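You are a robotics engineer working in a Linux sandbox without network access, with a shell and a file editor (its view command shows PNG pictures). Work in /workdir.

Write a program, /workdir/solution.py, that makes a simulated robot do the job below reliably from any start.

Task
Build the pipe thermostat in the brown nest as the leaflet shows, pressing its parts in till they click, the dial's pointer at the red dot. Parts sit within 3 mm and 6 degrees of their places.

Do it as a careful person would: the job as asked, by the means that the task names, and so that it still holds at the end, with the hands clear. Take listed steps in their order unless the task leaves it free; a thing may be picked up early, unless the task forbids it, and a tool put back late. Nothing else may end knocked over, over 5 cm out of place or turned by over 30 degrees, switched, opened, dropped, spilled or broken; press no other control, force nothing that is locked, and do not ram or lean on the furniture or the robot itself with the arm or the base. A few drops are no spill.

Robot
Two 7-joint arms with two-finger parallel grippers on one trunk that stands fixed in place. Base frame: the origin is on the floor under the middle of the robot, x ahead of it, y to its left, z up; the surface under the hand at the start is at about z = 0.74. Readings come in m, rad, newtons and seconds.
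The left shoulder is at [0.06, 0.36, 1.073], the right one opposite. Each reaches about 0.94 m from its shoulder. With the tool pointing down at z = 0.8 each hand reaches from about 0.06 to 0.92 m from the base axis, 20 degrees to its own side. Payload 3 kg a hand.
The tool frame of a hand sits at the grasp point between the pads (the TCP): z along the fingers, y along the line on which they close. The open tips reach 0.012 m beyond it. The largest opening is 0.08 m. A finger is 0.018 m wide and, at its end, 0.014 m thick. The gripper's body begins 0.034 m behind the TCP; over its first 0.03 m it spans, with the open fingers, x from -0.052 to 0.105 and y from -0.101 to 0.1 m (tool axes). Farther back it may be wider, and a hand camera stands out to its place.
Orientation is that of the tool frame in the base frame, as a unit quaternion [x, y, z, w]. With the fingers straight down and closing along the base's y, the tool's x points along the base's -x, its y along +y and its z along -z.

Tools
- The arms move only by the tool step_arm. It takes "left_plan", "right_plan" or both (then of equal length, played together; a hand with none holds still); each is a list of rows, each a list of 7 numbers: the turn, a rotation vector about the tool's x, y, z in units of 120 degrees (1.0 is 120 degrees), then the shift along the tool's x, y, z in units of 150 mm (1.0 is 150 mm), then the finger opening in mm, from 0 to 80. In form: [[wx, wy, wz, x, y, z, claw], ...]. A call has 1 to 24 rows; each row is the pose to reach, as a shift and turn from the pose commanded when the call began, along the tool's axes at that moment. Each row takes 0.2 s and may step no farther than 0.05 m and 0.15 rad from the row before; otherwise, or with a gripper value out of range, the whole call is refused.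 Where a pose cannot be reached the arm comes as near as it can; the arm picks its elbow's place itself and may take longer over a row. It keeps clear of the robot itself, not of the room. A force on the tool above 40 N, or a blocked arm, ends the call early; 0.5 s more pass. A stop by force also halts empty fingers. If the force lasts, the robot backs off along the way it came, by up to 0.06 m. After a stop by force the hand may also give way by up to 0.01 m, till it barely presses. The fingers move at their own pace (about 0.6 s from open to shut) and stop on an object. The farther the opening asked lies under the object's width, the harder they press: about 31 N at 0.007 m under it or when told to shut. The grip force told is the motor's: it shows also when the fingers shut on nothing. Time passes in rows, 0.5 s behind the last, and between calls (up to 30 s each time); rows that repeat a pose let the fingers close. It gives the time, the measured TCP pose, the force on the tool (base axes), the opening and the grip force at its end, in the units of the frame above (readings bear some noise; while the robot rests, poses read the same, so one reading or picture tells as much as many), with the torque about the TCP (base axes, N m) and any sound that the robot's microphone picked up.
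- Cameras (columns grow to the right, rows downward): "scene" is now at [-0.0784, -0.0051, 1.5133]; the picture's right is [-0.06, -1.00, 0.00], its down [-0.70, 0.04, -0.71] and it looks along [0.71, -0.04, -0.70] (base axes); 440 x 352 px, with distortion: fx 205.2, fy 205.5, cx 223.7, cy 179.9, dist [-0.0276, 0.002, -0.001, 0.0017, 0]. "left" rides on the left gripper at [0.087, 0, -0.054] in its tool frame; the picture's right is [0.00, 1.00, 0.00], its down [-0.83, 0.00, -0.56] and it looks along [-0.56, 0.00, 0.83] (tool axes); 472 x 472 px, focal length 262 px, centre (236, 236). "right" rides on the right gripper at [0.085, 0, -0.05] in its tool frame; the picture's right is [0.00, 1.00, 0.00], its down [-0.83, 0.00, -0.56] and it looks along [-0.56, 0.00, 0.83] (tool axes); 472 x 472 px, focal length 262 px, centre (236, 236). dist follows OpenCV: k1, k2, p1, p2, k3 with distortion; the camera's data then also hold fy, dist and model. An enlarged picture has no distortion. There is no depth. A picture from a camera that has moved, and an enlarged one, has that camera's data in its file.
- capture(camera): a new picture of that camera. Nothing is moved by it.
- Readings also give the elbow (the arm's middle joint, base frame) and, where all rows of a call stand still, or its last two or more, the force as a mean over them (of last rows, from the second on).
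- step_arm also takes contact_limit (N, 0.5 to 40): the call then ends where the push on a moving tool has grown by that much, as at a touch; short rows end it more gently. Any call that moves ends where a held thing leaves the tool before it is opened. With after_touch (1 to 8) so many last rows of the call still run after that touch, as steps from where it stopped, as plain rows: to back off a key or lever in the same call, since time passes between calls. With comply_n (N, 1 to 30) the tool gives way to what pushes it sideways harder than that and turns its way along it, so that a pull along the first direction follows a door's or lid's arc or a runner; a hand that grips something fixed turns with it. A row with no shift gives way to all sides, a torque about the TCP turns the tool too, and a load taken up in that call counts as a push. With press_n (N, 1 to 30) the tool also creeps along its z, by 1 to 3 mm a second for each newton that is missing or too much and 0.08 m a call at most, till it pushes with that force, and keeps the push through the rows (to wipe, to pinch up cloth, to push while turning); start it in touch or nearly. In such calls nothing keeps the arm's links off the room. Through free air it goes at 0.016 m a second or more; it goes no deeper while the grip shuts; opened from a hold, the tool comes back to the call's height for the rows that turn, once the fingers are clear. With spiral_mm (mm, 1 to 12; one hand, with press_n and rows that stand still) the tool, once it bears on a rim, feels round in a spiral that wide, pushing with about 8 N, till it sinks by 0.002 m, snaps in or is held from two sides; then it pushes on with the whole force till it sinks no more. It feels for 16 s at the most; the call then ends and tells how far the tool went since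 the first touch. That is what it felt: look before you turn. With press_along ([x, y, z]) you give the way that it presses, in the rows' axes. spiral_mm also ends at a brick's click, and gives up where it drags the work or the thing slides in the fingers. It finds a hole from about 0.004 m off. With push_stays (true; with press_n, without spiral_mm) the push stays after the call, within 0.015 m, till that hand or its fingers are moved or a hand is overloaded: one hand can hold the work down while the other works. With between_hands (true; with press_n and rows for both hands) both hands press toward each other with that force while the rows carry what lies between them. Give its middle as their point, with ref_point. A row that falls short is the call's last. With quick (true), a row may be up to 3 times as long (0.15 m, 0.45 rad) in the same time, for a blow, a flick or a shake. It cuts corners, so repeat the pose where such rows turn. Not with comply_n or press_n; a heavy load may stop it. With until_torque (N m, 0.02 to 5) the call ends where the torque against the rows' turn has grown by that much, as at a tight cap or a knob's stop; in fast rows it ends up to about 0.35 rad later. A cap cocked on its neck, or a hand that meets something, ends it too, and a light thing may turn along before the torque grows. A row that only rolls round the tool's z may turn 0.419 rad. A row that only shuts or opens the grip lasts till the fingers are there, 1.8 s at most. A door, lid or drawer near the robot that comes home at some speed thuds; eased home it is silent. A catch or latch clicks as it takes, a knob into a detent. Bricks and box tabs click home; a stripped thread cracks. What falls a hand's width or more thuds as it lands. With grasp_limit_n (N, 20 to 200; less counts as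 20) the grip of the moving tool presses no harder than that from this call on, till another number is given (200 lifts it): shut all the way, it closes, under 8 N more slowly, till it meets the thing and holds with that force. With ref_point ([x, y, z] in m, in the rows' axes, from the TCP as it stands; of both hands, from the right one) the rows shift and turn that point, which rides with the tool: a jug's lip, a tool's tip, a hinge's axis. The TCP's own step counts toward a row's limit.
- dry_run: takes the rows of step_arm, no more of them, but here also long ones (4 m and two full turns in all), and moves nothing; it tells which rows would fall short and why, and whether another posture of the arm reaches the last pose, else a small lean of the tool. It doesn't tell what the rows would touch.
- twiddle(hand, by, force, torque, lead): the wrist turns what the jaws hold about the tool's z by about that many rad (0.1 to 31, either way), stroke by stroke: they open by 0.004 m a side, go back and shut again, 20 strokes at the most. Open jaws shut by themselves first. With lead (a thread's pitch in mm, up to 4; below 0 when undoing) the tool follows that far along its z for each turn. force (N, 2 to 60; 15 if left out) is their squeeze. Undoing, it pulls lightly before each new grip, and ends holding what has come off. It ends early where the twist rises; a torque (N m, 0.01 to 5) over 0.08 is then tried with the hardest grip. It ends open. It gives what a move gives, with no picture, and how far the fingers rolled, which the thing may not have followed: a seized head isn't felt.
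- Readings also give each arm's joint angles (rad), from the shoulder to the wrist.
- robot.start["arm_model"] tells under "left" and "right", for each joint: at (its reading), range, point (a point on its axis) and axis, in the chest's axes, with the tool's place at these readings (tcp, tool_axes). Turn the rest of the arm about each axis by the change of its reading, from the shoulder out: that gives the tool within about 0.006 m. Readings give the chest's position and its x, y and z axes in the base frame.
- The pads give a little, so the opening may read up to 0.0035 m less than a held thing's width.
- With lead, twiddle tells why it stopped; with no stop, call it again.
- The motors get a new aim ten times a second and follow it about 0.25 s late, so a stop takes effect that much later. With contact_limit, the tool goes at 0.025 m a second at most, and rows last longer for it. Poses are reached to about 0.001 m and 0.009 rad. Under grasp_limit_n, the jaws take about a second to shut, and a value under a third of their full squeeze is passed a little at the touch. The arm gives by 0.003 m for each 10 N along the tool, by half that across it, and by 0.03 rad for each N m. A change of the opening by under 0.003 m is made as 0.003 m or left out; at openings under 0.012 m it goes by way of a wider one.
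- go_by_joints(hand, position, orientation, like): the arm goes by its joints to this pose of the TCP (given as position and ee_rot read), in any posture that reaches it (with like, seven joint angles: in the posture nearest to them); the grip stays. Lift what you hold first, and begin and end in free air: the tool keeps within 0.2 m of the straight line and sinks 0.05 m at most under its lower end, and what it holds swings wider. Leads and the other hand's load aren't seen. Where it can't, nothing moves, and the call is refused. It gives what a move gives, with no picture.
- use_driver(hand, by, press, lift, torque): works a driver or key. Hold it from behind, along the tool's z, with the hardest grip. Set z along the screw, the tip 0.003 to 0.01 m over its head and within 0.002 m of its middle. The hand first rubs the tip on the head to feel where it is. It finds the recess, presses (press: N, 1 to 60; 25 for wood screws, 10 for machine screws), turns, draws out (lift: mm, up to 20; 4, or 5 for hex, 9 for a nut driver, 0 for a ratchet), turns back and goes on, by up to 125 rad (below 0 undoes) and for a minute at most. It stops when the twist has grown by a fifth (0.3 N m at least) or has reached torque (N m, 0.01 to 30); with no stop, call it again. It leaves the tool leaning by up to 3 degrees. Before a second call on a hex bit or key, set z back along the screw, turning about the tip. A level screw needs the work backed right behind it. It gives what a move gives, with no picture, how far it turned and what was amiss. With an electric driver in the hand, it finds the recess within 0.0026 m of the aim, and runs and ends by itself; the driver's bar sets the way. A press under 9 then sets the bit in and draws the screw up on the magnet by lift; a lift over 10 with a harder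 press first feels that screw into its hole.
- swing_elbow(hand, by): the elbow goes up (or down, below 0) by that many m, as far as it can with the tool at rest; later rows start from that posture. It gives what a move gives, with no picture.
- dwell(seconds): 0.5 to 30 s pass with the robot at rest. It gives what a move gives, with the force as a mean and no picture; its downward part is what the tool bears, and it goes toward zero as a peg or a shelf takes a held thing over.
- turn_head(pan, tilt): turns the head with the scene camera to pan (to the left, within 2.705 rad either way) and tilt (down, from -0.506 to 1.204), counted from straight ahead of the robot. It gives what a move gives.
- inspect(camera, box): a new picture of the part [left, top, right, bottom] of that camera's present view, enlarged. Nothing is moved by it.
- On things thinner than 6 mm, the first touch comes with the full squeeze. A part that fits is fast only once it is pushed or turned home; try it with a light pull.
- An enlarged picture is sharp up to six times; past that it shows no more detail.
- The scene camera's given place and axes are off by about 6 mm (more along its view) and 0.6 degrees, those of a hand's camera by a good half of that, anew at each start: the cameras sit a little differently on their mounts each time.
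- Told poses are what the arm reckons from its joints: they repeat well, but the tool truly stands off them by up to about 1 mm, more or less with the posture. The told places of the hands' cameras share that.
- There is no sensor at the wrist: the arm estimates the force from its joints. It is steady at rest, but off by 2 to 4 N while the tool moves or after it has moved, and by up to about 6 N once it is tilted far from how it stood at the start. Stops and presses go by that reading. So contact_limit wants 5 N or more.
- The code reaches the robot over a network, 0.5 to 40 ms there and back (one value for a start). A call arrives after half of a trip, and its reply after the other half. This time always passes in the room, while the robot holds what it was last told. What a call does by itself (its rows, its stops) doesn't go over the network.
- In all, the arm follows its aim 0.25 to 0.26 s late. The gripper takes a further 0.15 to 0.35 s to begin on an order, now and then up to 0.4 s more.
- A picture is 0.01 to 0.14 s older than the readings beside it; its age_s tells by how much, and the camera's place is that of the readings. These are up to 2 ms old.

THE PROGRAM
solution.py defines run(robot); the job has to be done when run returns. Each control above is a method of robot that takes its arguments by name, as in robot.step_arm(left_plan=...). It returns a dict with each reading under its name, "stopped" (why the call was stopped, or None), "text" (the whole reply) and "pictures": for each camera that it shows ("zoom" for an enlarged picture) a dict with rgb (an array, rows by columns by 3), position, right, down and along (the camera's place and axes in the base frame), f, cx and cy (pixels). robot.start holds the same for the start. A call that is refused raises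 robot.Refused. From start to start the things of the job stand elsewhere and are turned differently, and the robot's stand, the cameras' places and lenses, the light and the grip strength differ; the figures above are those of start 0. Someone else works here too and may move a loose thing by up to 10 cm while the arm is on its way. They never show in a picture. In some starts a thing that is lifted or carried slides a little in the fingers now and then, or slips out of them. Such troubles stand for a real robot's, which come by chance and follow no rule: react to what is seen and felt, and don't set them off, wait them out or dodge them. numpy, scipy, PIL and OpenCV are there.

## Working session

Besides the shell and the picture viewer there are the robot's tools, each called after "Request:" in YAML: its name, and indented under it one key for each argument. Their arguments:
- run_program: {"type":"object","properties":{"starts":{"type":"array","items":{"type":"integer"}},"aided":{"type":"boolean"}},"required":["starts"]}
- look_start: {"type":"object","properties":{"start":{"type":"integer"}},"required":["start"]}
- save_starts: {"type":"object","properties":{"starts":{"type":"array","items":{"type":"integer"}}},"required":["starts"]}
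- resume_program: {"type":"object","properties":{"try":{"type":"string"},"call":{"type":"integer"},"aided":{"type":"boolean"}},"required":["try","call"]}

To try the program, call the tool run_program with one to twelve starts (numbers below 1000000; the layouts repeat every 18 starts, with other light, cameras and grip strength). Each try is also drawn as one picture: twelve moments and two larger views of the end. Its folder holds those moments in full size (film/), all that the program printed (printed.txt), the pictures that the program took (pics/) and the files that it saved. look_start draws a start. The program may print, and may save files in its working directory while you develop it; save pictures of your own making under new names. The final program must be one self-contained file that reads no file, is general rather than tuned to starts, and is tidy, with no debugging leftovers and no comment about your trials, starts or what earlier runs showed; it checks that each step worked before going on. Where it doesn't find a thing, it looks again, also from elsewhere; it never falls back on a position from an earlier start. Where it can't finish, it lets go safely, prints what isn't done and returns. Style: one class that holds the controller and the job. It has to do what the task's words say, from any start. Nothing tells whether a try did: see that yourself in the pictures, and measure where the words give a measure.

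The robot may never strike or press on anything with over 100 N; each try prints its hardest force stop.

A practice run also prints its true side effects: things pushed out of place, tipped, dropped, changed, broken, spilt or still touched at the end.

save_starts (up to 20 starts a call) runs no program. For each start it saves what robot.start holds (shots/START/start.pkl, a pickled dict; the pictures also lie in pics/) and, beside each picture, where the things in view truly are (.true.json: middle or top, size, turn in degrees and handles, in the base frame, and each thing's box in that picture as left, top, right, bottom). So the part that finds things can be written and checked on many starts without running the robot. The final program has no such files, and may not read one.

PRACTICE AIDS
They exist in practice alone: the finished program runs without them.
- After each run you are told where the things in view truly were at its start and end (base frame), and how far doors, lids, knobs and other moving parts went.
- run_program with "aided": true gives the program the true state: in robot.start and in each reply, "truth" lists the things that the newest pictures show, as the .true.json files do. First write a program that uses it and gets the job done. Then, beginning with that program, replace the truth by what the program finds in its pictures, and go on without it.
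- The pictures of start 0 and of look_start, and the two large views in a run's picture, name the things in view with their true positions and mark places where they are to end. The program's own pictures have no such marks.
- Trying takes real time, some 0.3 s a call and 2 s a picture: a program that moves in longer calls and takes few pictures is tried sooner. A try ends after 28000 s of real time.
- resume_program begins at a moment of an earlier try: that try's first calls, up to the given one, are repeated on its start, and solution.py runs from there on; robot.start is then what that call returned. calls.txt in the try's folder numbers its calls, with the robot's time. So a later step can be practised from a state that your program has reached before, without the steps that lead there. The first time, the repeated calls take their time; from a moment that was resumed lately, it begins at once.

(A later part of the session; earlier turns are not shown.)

View /workdir/view/m.png

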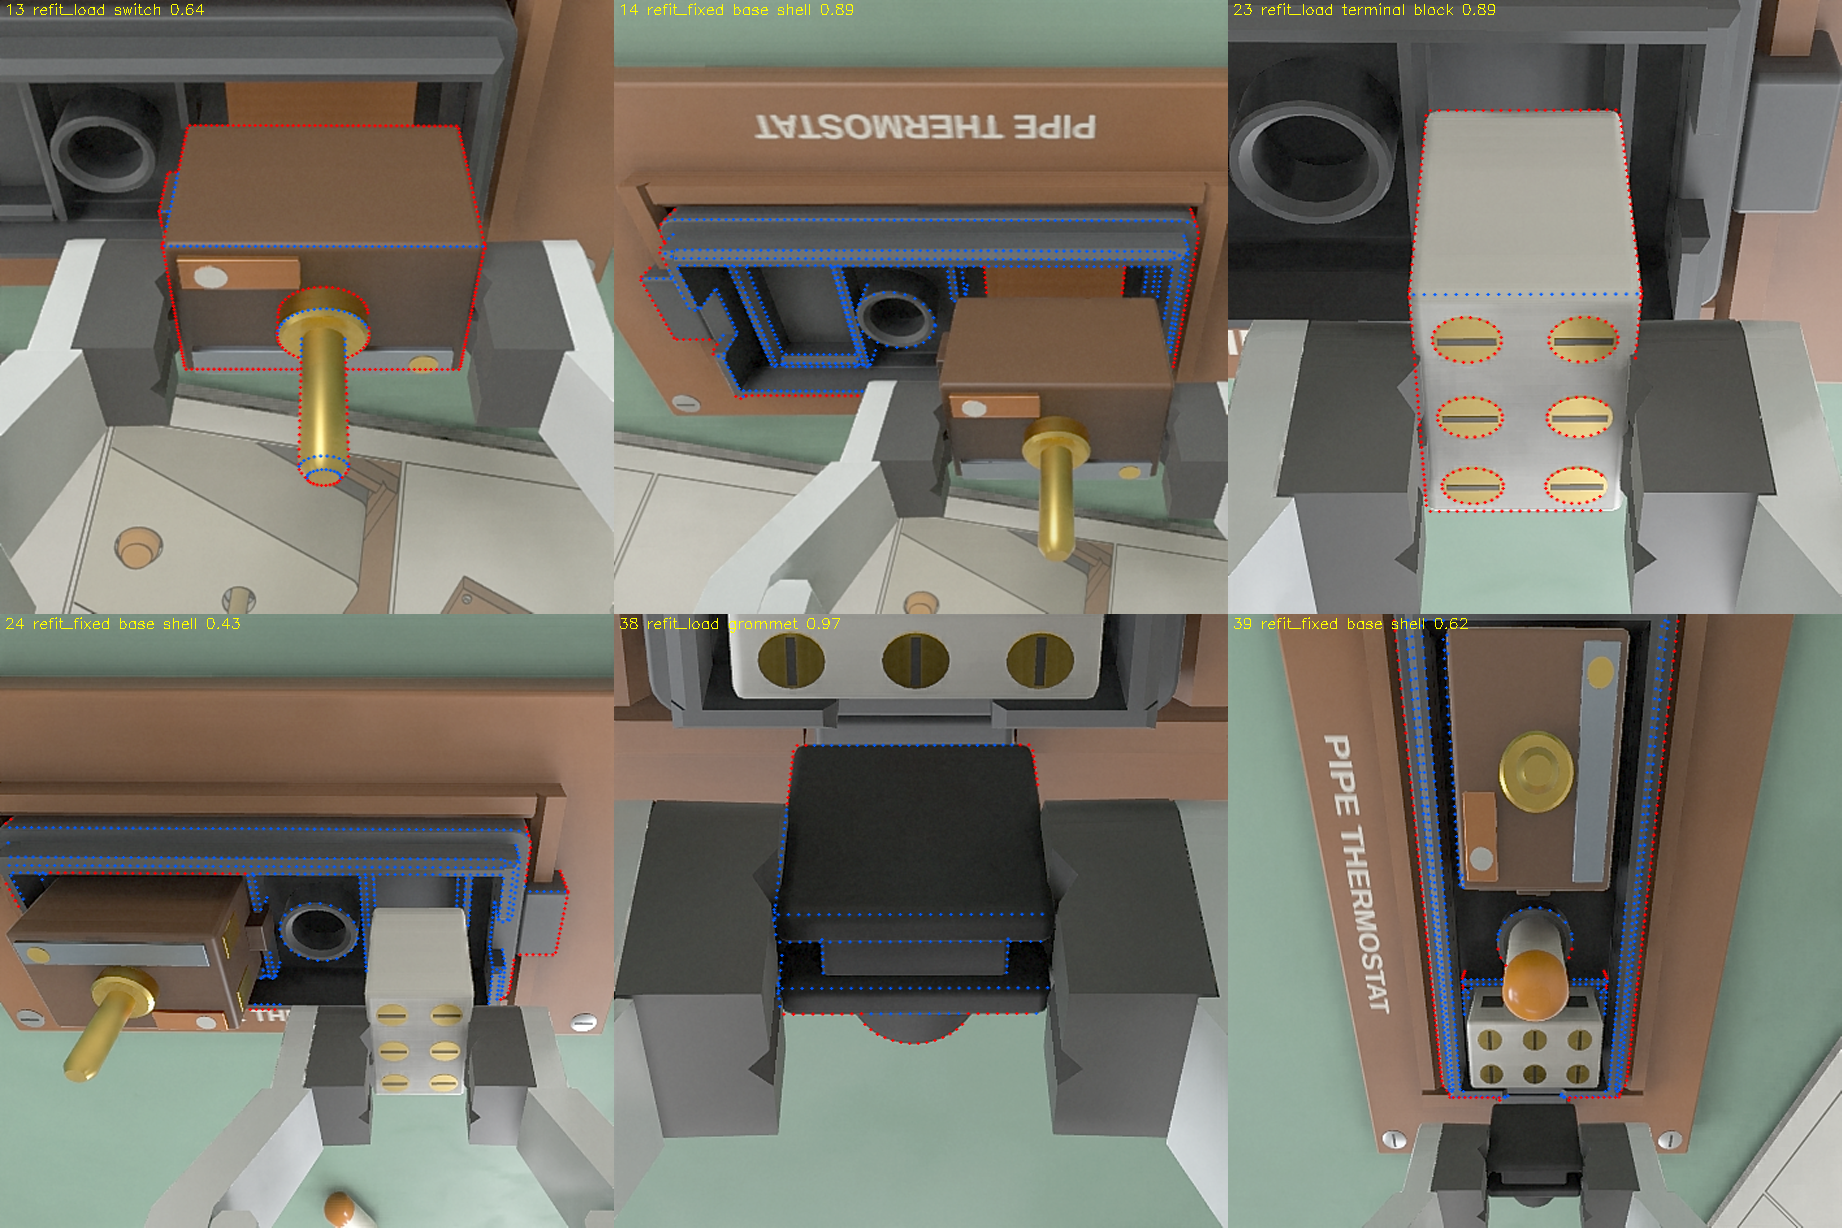

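```bash
cd /workdir && for r in "86 97" "160 170" "44 50" "253 258" "325 329"; do set -- $r; awk -v a=$1 -v b=$2 '$1+0>=a && $1+0<=b' runs/015_start18/log.txt | grep -v inspect | sed -e "s/step_arm {'\(left\|right\)_plan': //" | cut -c1-330; echo; done; grep -c . runs/015_start18/log.txt; grep -n "stopped" runs/015_start18/log.txt | head -3 | cut -c150-700
```

```text
86 go_by_joints {'hand': 'left', 'position': [0.77, 0.011, 0.83], 'like': [0.458, 1.152, 0.0, 0.858, -0.007, 1.138, 0.465], 'orientation': [-0.002, 1.0, 0.004, -0.001]} -> t118.6 [770.2, 11.1, 829.8] F[1.9, -0.9, -1.2] w39.4 g29 
89 '7 rows last [0.0, -0.4, 0.2, 1.0, -0.6, 33.6, 0.0]', 'contact_limit': 8} -> t120.9 [769.3, 10.5, 796.3] F[-0.2, -0.4, -3.1] w39.4 g29 
90 '1 rows last [0.0, -0.0, -0.0, 0.0, -0.0, 0.0, 0.0]'} -> t121.7 [769.1, 10.5, 796.2] F[-0.2, 0.2, -3.0] w39.4 g29 
93 '1 rows last [0.0, 0.1, -0.0, -0.4, -0.3, 0.1, 0.0]', 'contact_limit': 8} -> t122.7 [769.1, 10.5, 796.1] F[-0.2, 0.2, -3.0] w39.4 g29 
94 '1 rows last [0.0, 0.0, -0.0, -0.0, -0.0, 0.0, 0.0]'} -> t123.5 [769.1, 10.5, 796.1] F[-0.2, 0.1, -3.1] w39.4 g29 
95 '1 rows last [-0.1, 0.2, -0.0, -0.6, -0.3, -0.1, 0.0]'} -> t124.2 [769.8, 10.1, 796.3] F[0.3, -0.7, -2.8] w39.4 g29 
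96 '1 rows last [0.2, -0.4, 0.1, 0.1, 0.1, 0.1, 0.0]'} -> t125.0 [769.8, 10.2, 796.3] F[0.6, -1.0, -2.4] w39.4 g29 
97 '18 rows last [0.0, 0.0, 0.0, 0.1, -0.1, 18.0, 0.0]', 'contact_limit': 6} -> t128.4 [770.9, 9.8, 787.1] F[0.4, 0.5, -1.7] w39.4 g29 stopped in row 14 (left hand): the force on the tool changed by as much as was asked; the commanded pose now lies on the row's line, as far along as the tool got

160 '1 rows last [0.1, -0.3, 0.3, 0.0, 0.0, -0.2, 0.0]'} -> t232.5 [769.3, -48.0, 796.7] F[0.6, 0.3, 1.1] w16.8 g29 
161 '1 rows last [0.1, 0.3, -0.2, -0.2, 0.1, -0.2, 0.0]'} -> t233.3 [769.3, -48.0, 796.6] F[0.7, 0.3, 1.1] w16.8 g29 
162 '1 rows last [0.1, 0.3, -0.2, -0.2, 0.1, -0.3, 0.0]'} -> t234.0 [768.9, -48.3, 797.7] F[-0.3, 0.6, -0.2] w16.8 g29 
165 '1 rows last [-0.4, -0.4, 0.1, 0.3, -1.0, 1.0, 0.0]', 'contact_limit': 8} -> t235.1 [769.5, -47.1, 796.8] F[0.4, 0.0, 0.8] w16.8 g29 
166 '1 rows last [0.0, 0.0, 0.0, 0.0, -0.0, 0.0, 0.0]'} -> t235.8 [769.5, -47.2, 796.7] F[0.2, -0.2, 0.5] w16.8 g29 
167 '1 rows last [-0.0, 0.1, 0.3, -0.3, 0.1, -0.0, 0.0]'} -> t236.6 [769.5, -47.1, 796.6] F[0.5, -0.1, 0.4] w16.8 g29 
168 '1 rows last [-0.0, 0.1, -0.3, -0.3, 0.2, -0.1, 0.0]'} -> t237.3 [768.5, -47.5, 796.4] F[0.1, 1.5, -0.4] w16.8 g29 
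169 '1 rows last [-0.0, -0.3, 0.1, 0.7, -0.2, -0.3, 0.0]'} -> t238.1 [768.8, -47.3, 796.6] F[-0.8, 0.2, 0.5] w16.8 g29 
170 '18 rows last [0.0, 0.0, 0.0, 0.1, -0.0, 18.0, 0.0]', 'contact_limit': 6} -> t242.3 [769.6, -47.3, 783.5] F[1.5, 0.3, 1.2] w16.8 g29 stopped in row 18 (right hand): the force on the tool changed by as much as was asked; the commanded pose now lies on the row's line, as far along as the tool got

45 '1 rows last [-0.0, 0.2, -0.1, -0.6, 0.1, 0.2, 0.0]', 'contact_limit': 8} -> t50.1 [770.1, -14.2, 789.3] F[-0.1, 1.1, -2.4] w44.5 g29 
46 '1 rows last [0.0, 0.0, 0.0, -0.0, 0.0, 0.0, 0.0]'} -> t50.9 [770.1, -14.2, 789.3] F[-0.1, 1.0, -2.5] w44.5 g29 
47 '1 rows last [-0.1, -0.1, -0.0, -0.1, -0.1, 0.3, 0.0]'} -> t51.6 [770.1, -14.2, 789.3] F[-0.1, 1.1, -2.4] w44.5 g29 
48 '1 rows last [-0.1, -0.1, -0.0, -0.1, -0.1, 0.3, 0.0]'} -> t52.4 [770.0, -14.3, 787.6] F[-0.3, 1.3, -1.6] w44.5 g29 
49 '1 rows last [-0.1, -0.1, -0.0, 0.1, -0.2, -1.4, 0.0]'} -> t53.2 [770.4, -13.7, 789.0] F[-1.1, 0.3, -1.6] w44.5 g29 
50 '18 rows last [0.0, 0.0, 0.0, -3.0, -0.1, 17.7, 0.0]', 'contact_limit': 6} -> t57.4 [770.7, -14.0, 773.1] F[-2.2, 0.8, -0.3] w44.5 g29 

253 '1 rows last [-0.1, 0.0, 0.0, -1.4, 0.5, 2.0, 0.0]', 'contact_limit': 8} -> t362.5 [770.0, -66.7, 793.9] F[0.6, 0.3, 0.8] w19.5 g30 
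254 '1 rows last [0.0, -0.0, -0.0, -0.0, -0.0, 0.0, 0.0]'} -> t363.2 [770.0, -66.7, 793.8] F[0.7, 0.3, 1.0] w19.5 g29 
255 '1 rows last [-0.0, 0.2, -0.0, -0.1, 0.4, -0.1, 0.0]'} -> t364.0 [770.9, -66.9, 793.6] F[0.4, 0.6, 0.3] w19.5 g29 
256 '1 rows last [-0.0, -0.2, 0.1, 0.1, -0.5, -0.2, 0.0]'} -> t364.7 [770.9, -66.8, 793.8] F[0.4, 0.5, 0.3] w19.5 g29 
257 '1 rows last [-0.0, -0.2, 0.1, -0.0, -0.5, -0.0, 0.0]'} -> t365.5 [770.0, -66.7, 793.7] F[0.7, 1.6, 0.7] w19.5 g30 
258 '18 rows last [0.0, -0.0, 0.0, -2.9, -0.0, 17.8, 0.0]', 'contact_limit': 6} -> t368.3 [770.2, -67.0, 786.7] F[0.2, 0.4, 1.4] w19.5 g29 stopped in row 12 (right hand): the force on the tool changed by as much as was asked; the commanded pose now lies on the row's line, as far along as the tool got

325 '1 rows last [0.0, -0.1, -0.3, -0.4, -0.3, -0.0, 0.0]', 'contact_limit': 8} -> t457.7 [767.5, 9.4, 819.5] F[1.1, 0.5, 0.1] w30.4 g29 
326 '1 rows last [-0.0, 0.0, 0.0, -0.0, 0.0, -0.0, 0.0]'} -> t458.4 [767.5, 9.4, 819.5] F[0.9, 0.4, 0.1] w30.4 g29 
327 '1 rows last [0.1, 0.1, -0.0, -0.3, -0.3, -0.0, 0.0]'} -> t459.2 [768.0, 9.6, 819.9] F[0.4, 0.3, 1.7] w30.4 g30 
328 '1 rows last [-0.1, -0.3, -0.1, 0.3, -0.1, 0.3, 0.0]'} -> t459.9 [767.9, 9.4, 819.6] F[0.6, 0.9, 1.8] w30.4 g29 
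329 '18 rows last [0.0, 0.0, -0.0, 3.2, 0.0, 17.7, 0.0]', 'contact_limit': 6} -> t464.1 [769.0, 9.6, 806.6] F[-0.9, 0.7, 1.0] w30.4 g29 stopped in row 18 (right hand): the force on the tool changed by as much as was asked; the commanded pose now lies on the row's line, as far along as the tool got

424
7] w39.4 g29 stopped in row 14 (left hand): the force on the tool changed by as much as was asked; the commanded pose now lies on the row's line, as far along as the tool got
 1.2] w16.8 g29 stopped in row 18 (right hand): the force on the tool changed by as much as was asked; the commanded pose now lies on the row's line, as far along as the tool got
, 1.2] w12.1 g29 stopped in row 18 (right hand): the force on the tool changed by as much as was asked; the commanded pose now lies on the row's line, as far along as the tool got
```

```bash
cd /workdir && grep -n "" runs/015_start18/calls.txt | sed -n '168,174p' | cut -c1-160; cat > solution.py <<'E'
import numpy as np
def run(robot):
    print([k for k in robot.start])
    def show(tag,r): print(tag,np.round(np.array(r['right_position'])*1000,1),r['right_ee_rot'],r['right_ft_force'],r['right_torque'],r['stopped'],[l for l in r['text'].split('\n') if not l.startswith(('time','left','right','chest','head','truth'))],r.get('heard'),r.get('sound'))
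    show('start',robot.start)
    for f in (10,16,22,28):
        show(f,robot.step_arm(right_plan=[[0,0,0,0,0,0,0]]*6,press_n=f,comply_n=3))
    r=robot.step_arm(right_plan=[[0,0,0,0,0,0,0]]*3); show('still',r); print(list(r))
E
```

```text
168:168 237.3 s step_arm
169:169 238.1 s step_arm
170:170 242.3 s step_arm
171:171 244.1 s step_arm
172:172 245.8 s step_arm
173:173 247.6 s step_arm
174:174 249.3 s step_arm
```

Request:
resume_program:
  try: "015_start18"
  call: 170

```text
start 18: the program ran to its end; ended at 250 s after 5 calls; force stops 0; side effects: pt terminals is still touched; picture: runs/016_start18/film.png
truly, at the start (base frame, m): black base shell middle [0.733, 0.208, 0.748], turned -167.0 degrees; brown bimetal switch middle [0.844, 0.358, 0.754], turned -146.0 degrees; white terminal block middle [0.64, -0.034, 0.749], turned -127.0 degrees; orange pilot light middle [0.58, -0.018, 0.746], turned -158.0 degrees; black cable grommet middle [0.663, -0.148, 0.749], turned 65.0 degrees; cream cover middle [0.8, -0.394, 0.754], turned -23.0 degrees; black dial middle [0.737, -0.225, 0.747], turned 12.0 degrees
truly, at the end (base frame, m): black base shell middle [0.77, -0.02, 0.758], turned -90.0 degrees; brown bimetal switch middle [0.77, 0.009, 0.776], turned -91.0 degrees; white terminal block middle [0.77, -0.047, 0.765], turned 90.0 degrees; orange pilot light middle [0.58, -0.018, 0.746], turned -158.0 degrees; black cable grommet middle [0.663, -0.148, 0.749], turned 65.0 degrees; black dial middle [0.737, -0.225, 0.747], turned 12.0 degrees; leaflet middle [0.976, -0.033, 0.873], turned -108.0 degrees
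['stopped', 'text', 'time', 'left_position', 'left_ee_rot', 'left_ft_force', 'left_torque', 'left_gripper_width', 'left_finger_force', 'left_joint angles', 'left_elbow', 'right_position', 'right_ee_rot', 'right_ft_force', 'right_torque', 'right_gripper_width', 'right_finger_force', 'right_joint angles', 'right_elbow', "right joints allow a turn about the tool's z of", 'chest position', 'chest axes', 'head pan, tilt', 'stopped in row 18 (right hand)', 'pictures', 'arm_model']
start [769.7 -47.4 783.6] [1.0, 0.0, 0.001, 0.0] [1.5, 0.3, 1.2] [0.11, 0.18, -0.08] stopped in row 18 (right hand): the force on the tool changed by as much as was asked; the commanded pose now lies on the row's line, as far along as the tool got ["stopped in row 18 (right hand): the force on the tool changed by as much as was asked; the commanded pose now lies on the row's line, as far along as the tool got"] None None
10 [769.8 -47.2 783.4] [1.0, 0.0, 0.0, 0.002] [-0.4, 1.1, 9.5] [0.03, 0.19, -0.06] None [] None None
16 [769.7 -47.  783.3] [1.0, 0.0, 0.002, 0.002] [-1.0, -0.1, 15.7] [0.02, 0.16, -0.05] None [] None None
22 [769.4 -47.1 782.3] [1.0, 0.0, 0.002, 0.001] [0.2, 1.7, 20.8] [-0.07, 0.27, -0.14] None ['heard: snap'] snap None
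28 [769.3 -47.1 782.2] [1.0, 0.0, 0.003, 0.0] [-0.7, 2.0, 28.2] [-0.11, 0.26, -0.12] None [] None None
still [769.3 -47.1 782.2] [1.0, 0.0, 0.004, 0.0] [-1.6, 1.3, 28.7] [-0.06, 0.21, -0.12] None [] None None
['stopped', 'text', 'time', 'left_position', 'left_ee_rot', 'left_ft_force', 'left_mean force', 'left_torque', 'left_gripper_width', 'left_finger_force', 'left_joint angles', 'left_elbow', 'right_position', 'right_ee_rot', 'right_ft_force', 'right_mean force', 'right_torque', 'right_gripper_width', 'right_finger_force', 'right_joint angles', 'right_elbow', "right joints allow a turn about the tool's z of", 'chest position', 'chest axes', 'head pan, tilt', 'pictures']
```

```bash
cd /workdir && for r in "54 56" "101 103" "174 177" "230 233" "333 335" "104 125" "70 78"; do set -- $r; awk -v a=$1 -v b=$2 '$1+0>=a && $1+0<=b' runs/015_start18/log.txt | grep -v inspect | sed -e "s/step_arm {'\(left\|right\)_plan': //" -e "s/'like'.*'orient/'orient/" | cut -c1-250; echo; done; grep -n "leant\|out of reach\|REFUSED\|FAILED" runs/015_start18/log.txt | cut -c1-400
```

```text
54 '6 rows last [0.0, 0.0, 0.0, 0.0, 0.0, 0.0, 0.0]', 'press_n': 28, 'press_along': [-0.168, -0.006, 0.986]} -> t64.4 [770.9, -13.9, 772.4] F[-17.4, 11.1, 26.5] w44.5 g29 
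55 '5 rows last [0.0, 0.0, 0.0, 0.0, 0.0, 0.0, 51.4]'} -> t67.7 [771.0, -13.9, 772.8] F[0.6, 0.6, 0.2] w50.7 g0 
56 '7 rows last [0.0, 0.0, 0.0, 8.3, 0.1, -49.3, 51.4]'} -> t69.6 [770.5, -13.7, 805.3] F[-0.8, 1.4, -3.6] w51.1 g0 

101 '6 rows last [0.0, 0.0, 0.0, 0.0, 0.0, 0.0, 0.0]', 'press_n': 28, 'press_along': [0.008, -0.004, 1.0]} -> t135.4 [772.0, 9.2, 786.7] F[-12.4, 7.6, 27.4] w39.4 g29 
102 '5 rows last [0.0, 0.0, 0.0, 0.0, 0.0, 0.0, 46.0]'} -> t137.8 [772.5, 9.1, 786.2] F[0.7, 0.1, -3.2] w46.0 g0 
103 '7 rows last [0.0, 0.0, 0.0, -0.7, 0.1, -50.0, 46.0]'} -> t139.8 [770.1, 10.2, 817.2] F[1.3, 2.5, -1.8] w46.0 g0 

174 '6 rows last [0.0, 0.0, 0.0, 0.0, 0.0, 0.0, 0.0]', 'press_n': 28, 'press_along': [-0.002, -0.0, 1.0]} -> t249.3 [769.5, -47.0, 782.2] F[-16.6, -5.7, 29.9] w16.8 g29 heard: snap
175 '5 rows last [0.0, 0.0, 0.0, 0.0, 0.0, 0.0, 24.0]'} -> t252.2 [769.5, -47.0, 782.2] F[0.4, 0.4, 0.5] w23.8 g0 
176 '7 rows last [0.0, 0.0, 0.0, -0.1, 0.2, -50.0, 24.0]'} -> t254.1 [769.1, -47.9, 815.3] F[-0.2, 0.8, 0.3] w23.8 g0 
177 go_by_joints {'hand': 'right', 'position': [0.4, -0.36, 1.0], 'orientation': [0.0, 1.0, 0.0, 0.0]} -> t262.2 [399.8, -359.8, 1000.2] F[0.8, 0.1, 0.5] w23.8 g0 

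230 '6 rows last [0.0, 0.0, 0.0, 0.0, 0.0, 0.0, 0.0]', 'press_n': 28, 'press_along': [-0.004, -0.007, 1.0]} -> t333.7 [771.0, -25.3, 781.5] F[-12.1, -4.9, 27.4] w12.1 g29 heard: snap
231 '5 rows last [0.0, 0.0, 0.0, 0.0, 0.0, 0.0, 18.0]'} -> t336.6 [770.9, -25.3, 781.9] F[-0.4, 0.5, 1.0] w17.9 g0 
232 '7 rows last [0.0, 0.0, 0.0, 0.1, 0.1, -50.0, 18.0]'} -> t338.6 [769.9, -25.3, 814.9] F[-0.4, 0.6, 0.5] w17.9 g0 
233 '5 rows last [0.0, 0.0, 0.0, 0.0, 0.0, 0.0, 26.0]'} -> t340.7 [770.0, -25.5, 815.8] F[-0.4, 1.1, 0.7] w26.1 g0 

333 '6 rows last [0.0, 0.0, 0.0, 0.0, 0.0, 0.0, 0.0]', 'press_n': 28, 'press_along': [0.177, 0.0, 0.984]} -> t471.2 [769.6, 10.4, 802.6] F[-8.5, -2.1, 27.3] w30.4 g29 
334 '5 rows last [0.0, 0.0, 0.0, 0.0, 0.0, 0.0, 37.4]'} -> t473.8 [769.4, 10.3, 802.7] F[0.6, 0.4, 1.0] w37.4 g0 
335 '7 rows last [0.0, 0.0, 0.0, -9.4, -0.2, -49.1, 37.4]'} -> t475.7 [768.8, 9.4, 835.9] F[0.8, 0.1, 1.2] w37.4 g0 

104 go_by_joints {'hand': 'left', 'position': [0.4, 0.36, 1.0], 'orientation': [0.0, 1.0, 0.0, 0.0]} -> t146.8 [399.5, 359.9, 999.9] F[0.0, 1.7, -3.4] w46.0 g0 
105 '5 rows last [0.0, 0.0, 0.0, 0.0, 0.0, 0.0, 36.0]'} -> t148.8 [399.8, -359.9, 999.8] F[0.5, 0.9, -0.7] w35.9 g0 
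106 go_by_joints {'hand': 'right', 'position': [0.637, -0.042, 0.811], 'orientation': [-0.512, 0.805, 0.161, 0.254]} -> t152.2 [636.7, -42.5, 811.1] F[0.6, 1.6, 1.7] w35.9 g0 
108 '5 rows last [0.0, 0.0, 0.0, 0.0, 0.0, 0.0, 14.0]'} -> t154.9 [636.6, -42.7, 811.3] F[0.6, 1.4, 1.7] w14.0 g0 
109 go_by_joints {'hand': 'right', 'position': [0.69, 0.0, 1.03], 'orientation': [0.0, 0.999, 0.0, -0.044]} -> t158.9 [690.0, -0.2, 1029.9] F[-0.8, 1.8, 1.0] w14.0 g0 
110 capture {'camera': 'right'}  taken
112 go_by_joints {'hand': 'right', 'position': [0.69, -0.3, 1.03], 'orientation': [0.0, 0.999, 0.0, -0.044]} -> t161.2 [689.8, -300.3, 1029.6] F[0.8, 1.5, 1.0] w14.0 g0 
113 capture {'camera': 'right'}  taken
114 go_by_joints {'hand': 'right', 'position': [0.4, -0.36, 1.0], 'orientation': [0.0, 1.0, 0.0, 0.0]} -> t164.1 [399.3, -360.3, 1000.1] F[0.6, 0.4, 1.6] w14.0 g0 
115 '5 rows last [0.0, 0.0, 0.0, 0.0, 0.0, 0.0, 14.0]'} -> t166.3 [399.8, 360.2, 999.7] F[-0.4, -2.4, -3.5] w14.0 g0 
116 go_by_joints {'hand': 'left', 'position': [0.69, 0.3, 1.03], 'orientation': [0.0, 0.999, 0.0, -0.044]} -> t168.8 [690.0, 300.3, 1030.5] F[1.6, -0.5, -1.3] w14.0 g0 
117 capture {'camera': 'left'}  taken
118 go_by_joints {'hand': 'left', 'position': [0.4, 0.36, 1.0], 'orientation': [0.0, 1.0, 0.0, 0.0]} -> t174.9 [399.6, 360.2, 1000.0] F[1.0, -0.1, -0.7] w14.0 g0 
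119 '5 rows last [0.0, 0.0, 0.0, 0.0, 0.0, 0.0, 36.0]'} -> t176.9 [400.0, -360.1, 999.9] F[-0.2, -0.3, 0.9] w35.9 g0 
120 go_by_joints {'hand': 'right', 'position': [0.635, 0.047, 0.812], 'orientation': [-0.513, 0.804, 0.162, 0.254]} -> t180.0 [635.4, 47.1, 811.5] F[0.1, 1.4, 2.3] w35.9 g0 
122 '4 rows last [-0.0, 0.0, -0.0, 12.4, 0.2, 15.6, 36.0]'} -> t181.4 [634.3, 45.9, 791.3] F[0.5, 0.5, 2.3] w35.9 g0 
123 '1 rows last [-0.0, 0.3, -0.1, -0.3, -0.3, -0.2, 36.0]'} -> t182.2 [634.7, 45.8, 791.7] F[1.2, 0.1, 1.3] w35.9 g0 
124 '1 rows last [-0.1, -0.4, -0.1, -0.0, 0.1, 0.1, 36.0]'} -> t182.9 [635.0, 45.5, 792.0] F[0.2, 1.5, 1.9] w35.9 g0 
125 '1 rows last [0.4, 0.1, 0.3, 0.0, 0.5, 0.4, 36.0]'} -> t183.7 [634.3, 46.8, 791.8] F[0.2, 0.9, 2.1] w35.9 g0 

70 '8 rows last [0.1, 0.2, -0.1, -30.4, -0.2, 21.3, 0.0]'} -> t95.0 [630.4, 160.1, 774.0] F[3.0, 1.9, -3.4] w39.4 g30 
71 '1 rows last [0.1, 0.1, 0.0, -0.1, -0.4, -0.2, 0.0]'} -> t95.7 [631.4, 159.9, 774.3] F[3.4, 2.2, -3.7] w39.4 g29 
72 '1 rows last [0.1, 0.1, 0.0, 0.1, 0.3, 0.6, 0.0]'} -> t96.4 [630.5, 159.9, 774.2] F[2.4, 2.0, -4.7] w39.4 g29 
73 '1 rows last [-0.2, -0.3, -0.3, -0.2, -0.2, -0.1, 0.0]'} -> t97.2 [630.5, 159.8, 774.1] F[1.6, 1.9, -5.2] w39.4 g29 
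74 '9 rows last [0.0, 0.0, 0.0, -10.3, -0.1, 7.1, 0.0]', 'contact_limit': 6} -> t99.5 [630.7, 160.1, 761.5] F[1.6, 1.4, -7.0] w39.4 g29 
75 '5 rows last [0.0, 0.0, 0.0, 0.0, 0.0, 0.0, 46.0]'} -> t101.3 [630.7, 160.2, 761.5] F[1.6, 1.4, -6.7] w46.4 g0 
76 '7 rows last [0.0, 0.0, 0.0, 41.2, 0.2, -28.3, 46.0]'} -> t103.2 [630.3, 159.7, 810.7] F[-0.2, 1.6, -5.5] w46.4 g0 
77 go_by_joints {'hand': 'left', 'position': [0.631, 0.16, 0.841], 'orientation': [-0.232, 0.854, -0.119, -0.45]} -> t104.3 [630.3, 159.6, 841.2] F[-1.6, 2.3, -4.7] w46.4 g0 
78 go_by_joints {'hand': 'left', 'position': [0.622, 0.155, 0.847], 'orientation': [-0.259, 0.966, -0.0, -0.0]} -> t106.6 [622.3, 154.7, 846.9] F[1.1, -0.9, -1.6] w46.4 g0 
```

```bash
cd /workdir && cat > solution.py <<'E'
import numpy as np
def run(robot):
    def go(tag,rows,**k):
        r=robot.step_arm(right_plan=[[0,0,0,0,0,z/150,w] for z,w in rows],**k)
        print(tag,'t%.1f'%r['time'],np.round(np.array(r['right_position'])*1000,1),r['right_ft_force'],r['right_gripper_width'],[l[:150] for l in r['text'].split('\n') if not l.startswith(('time','left','right','chest','head','truth'))])
    go('press 28',[(0,0)]*12,press_n=28,comply_n=3)
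    for i in range(5): go('up 2',[(-2,0)])
    go('press 28',[(0,0)]*12,press_n=28,comply_n=3)
    go('press 2',[(0,0)]*10,press_n=2,comply_n=3)
    go('up 2',[(-2,0)])
    go('press 28',[(0,0)]*12,press_n=28,comply_n=3)
    go('open',[(0,24)]*5)
    go('still',[(0,24)]*3)
    go('up 5',[(-5,24)])
    go('up 20',[(-10,24),(-20,24)])
E
```

```text
(no output)
```

Request:
resume_program:
  try: "015_start18"
  call: 170

```text
start 18: the program ran to its end; ended at 264 s after 14 calls; force stops 0; side effects: none; picture: runs/017_start18/film.png
truly, at the start (base frame, m): black base shell middle [0.733, 0.208, 0.748], turned -167.0 degrees; brown bimetal switch middle [0.844, 0.358, 0.754], turned -146.0 degrees; white terminal block middle [0.64, -0.034, 0.749], turned -127.0 degrees; orange pilot light middle [0.58, -0.018, 0.746], turned -158.0 degrees; black cable grommet middle [0.663, -0.148, 0.749], turned 65.0 degrees; cream cover middle [0.8, -0.394, 0.754], turned -23.0 degrees; black dial middle [0.737, -0.225, 0.747], turned 12.0 degrees
truly, at the end (base frame, m): black base shell middle [0.769, -0.021, 0.758], turned -90.0 degrees; brown bimetal switch middle [0.769, 0.008, 0.776], turned -91.0 degrees; white terminal block middle [0.769, -0.048, 0.765], turned 90.0 degrees; orange pilot light middle [0.58, -0.018, 0.746], turned -158.0 degrees; black cable grommet middle [0.663, -0.148, 0.749], turned 65.0 degrees; black dial middle [0.737, -0.225, 0.747], turned 12.0 degrees; leaflet middle [0.976, -0.033, 0.873], turned -108.0 degrees
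press 28 t245.3 [769.4 -47.4 782.2] [-0.8, 1.5, 27.4] 0.0168 ['heard: snap']
up 2 t246.0 [769.4 -47.4 782.2] [0.0, 2.0, 25.7] 0.0168 []
up 2 t246.8 [769.3 -47.4 782.2] [1.8, 2.8, 22.5] 0.0168 []
up 2 t247.5 [769.3 -47.4 782.2] [3.2, 3.3, 18.9] 0.0168 []
up 2 t248.3 [769.1 -47.5 782.2] [3.8, 2.0, 15.9] 0.0168 []
up 2 t249.0 [768.7 -47.4 782.3] [3.6, 2.3, 12.9] 0.0168 []
press 28 t251.9 [768.7 -47.3 782.3] [0.7, 1.4, 27.0] 0.0168 []
press 2 t254.5 [768.7 -47.6 782.5] [2.2, 2.4, 1.7] 0.0168 []
up 2 t255.2 [768.7 -47.5 782.7] [2.2, 1.8, 1.3] 0.0168 []
press 28 t258.2 [769.2 -47.3 782. ] [1.4, 1.5, 26.9] 0.0168 []
open t261.0 [769.1 -47.4 782.1] [1.2, 0.7, 0.8] 0.0238 []
still t262.2 [769.1 -47.4 782. ] [0.9, 0.6, 0.8] 0.0238 []
up 5 t262.9 [766.9 -48.6 777.3] [4.3, 3.3, 12.9] 0.0234 []
up 20 t263.9 [764.6 -50.4 788.1] [0.3, 1.0, 0.7] 0.0238 []
```

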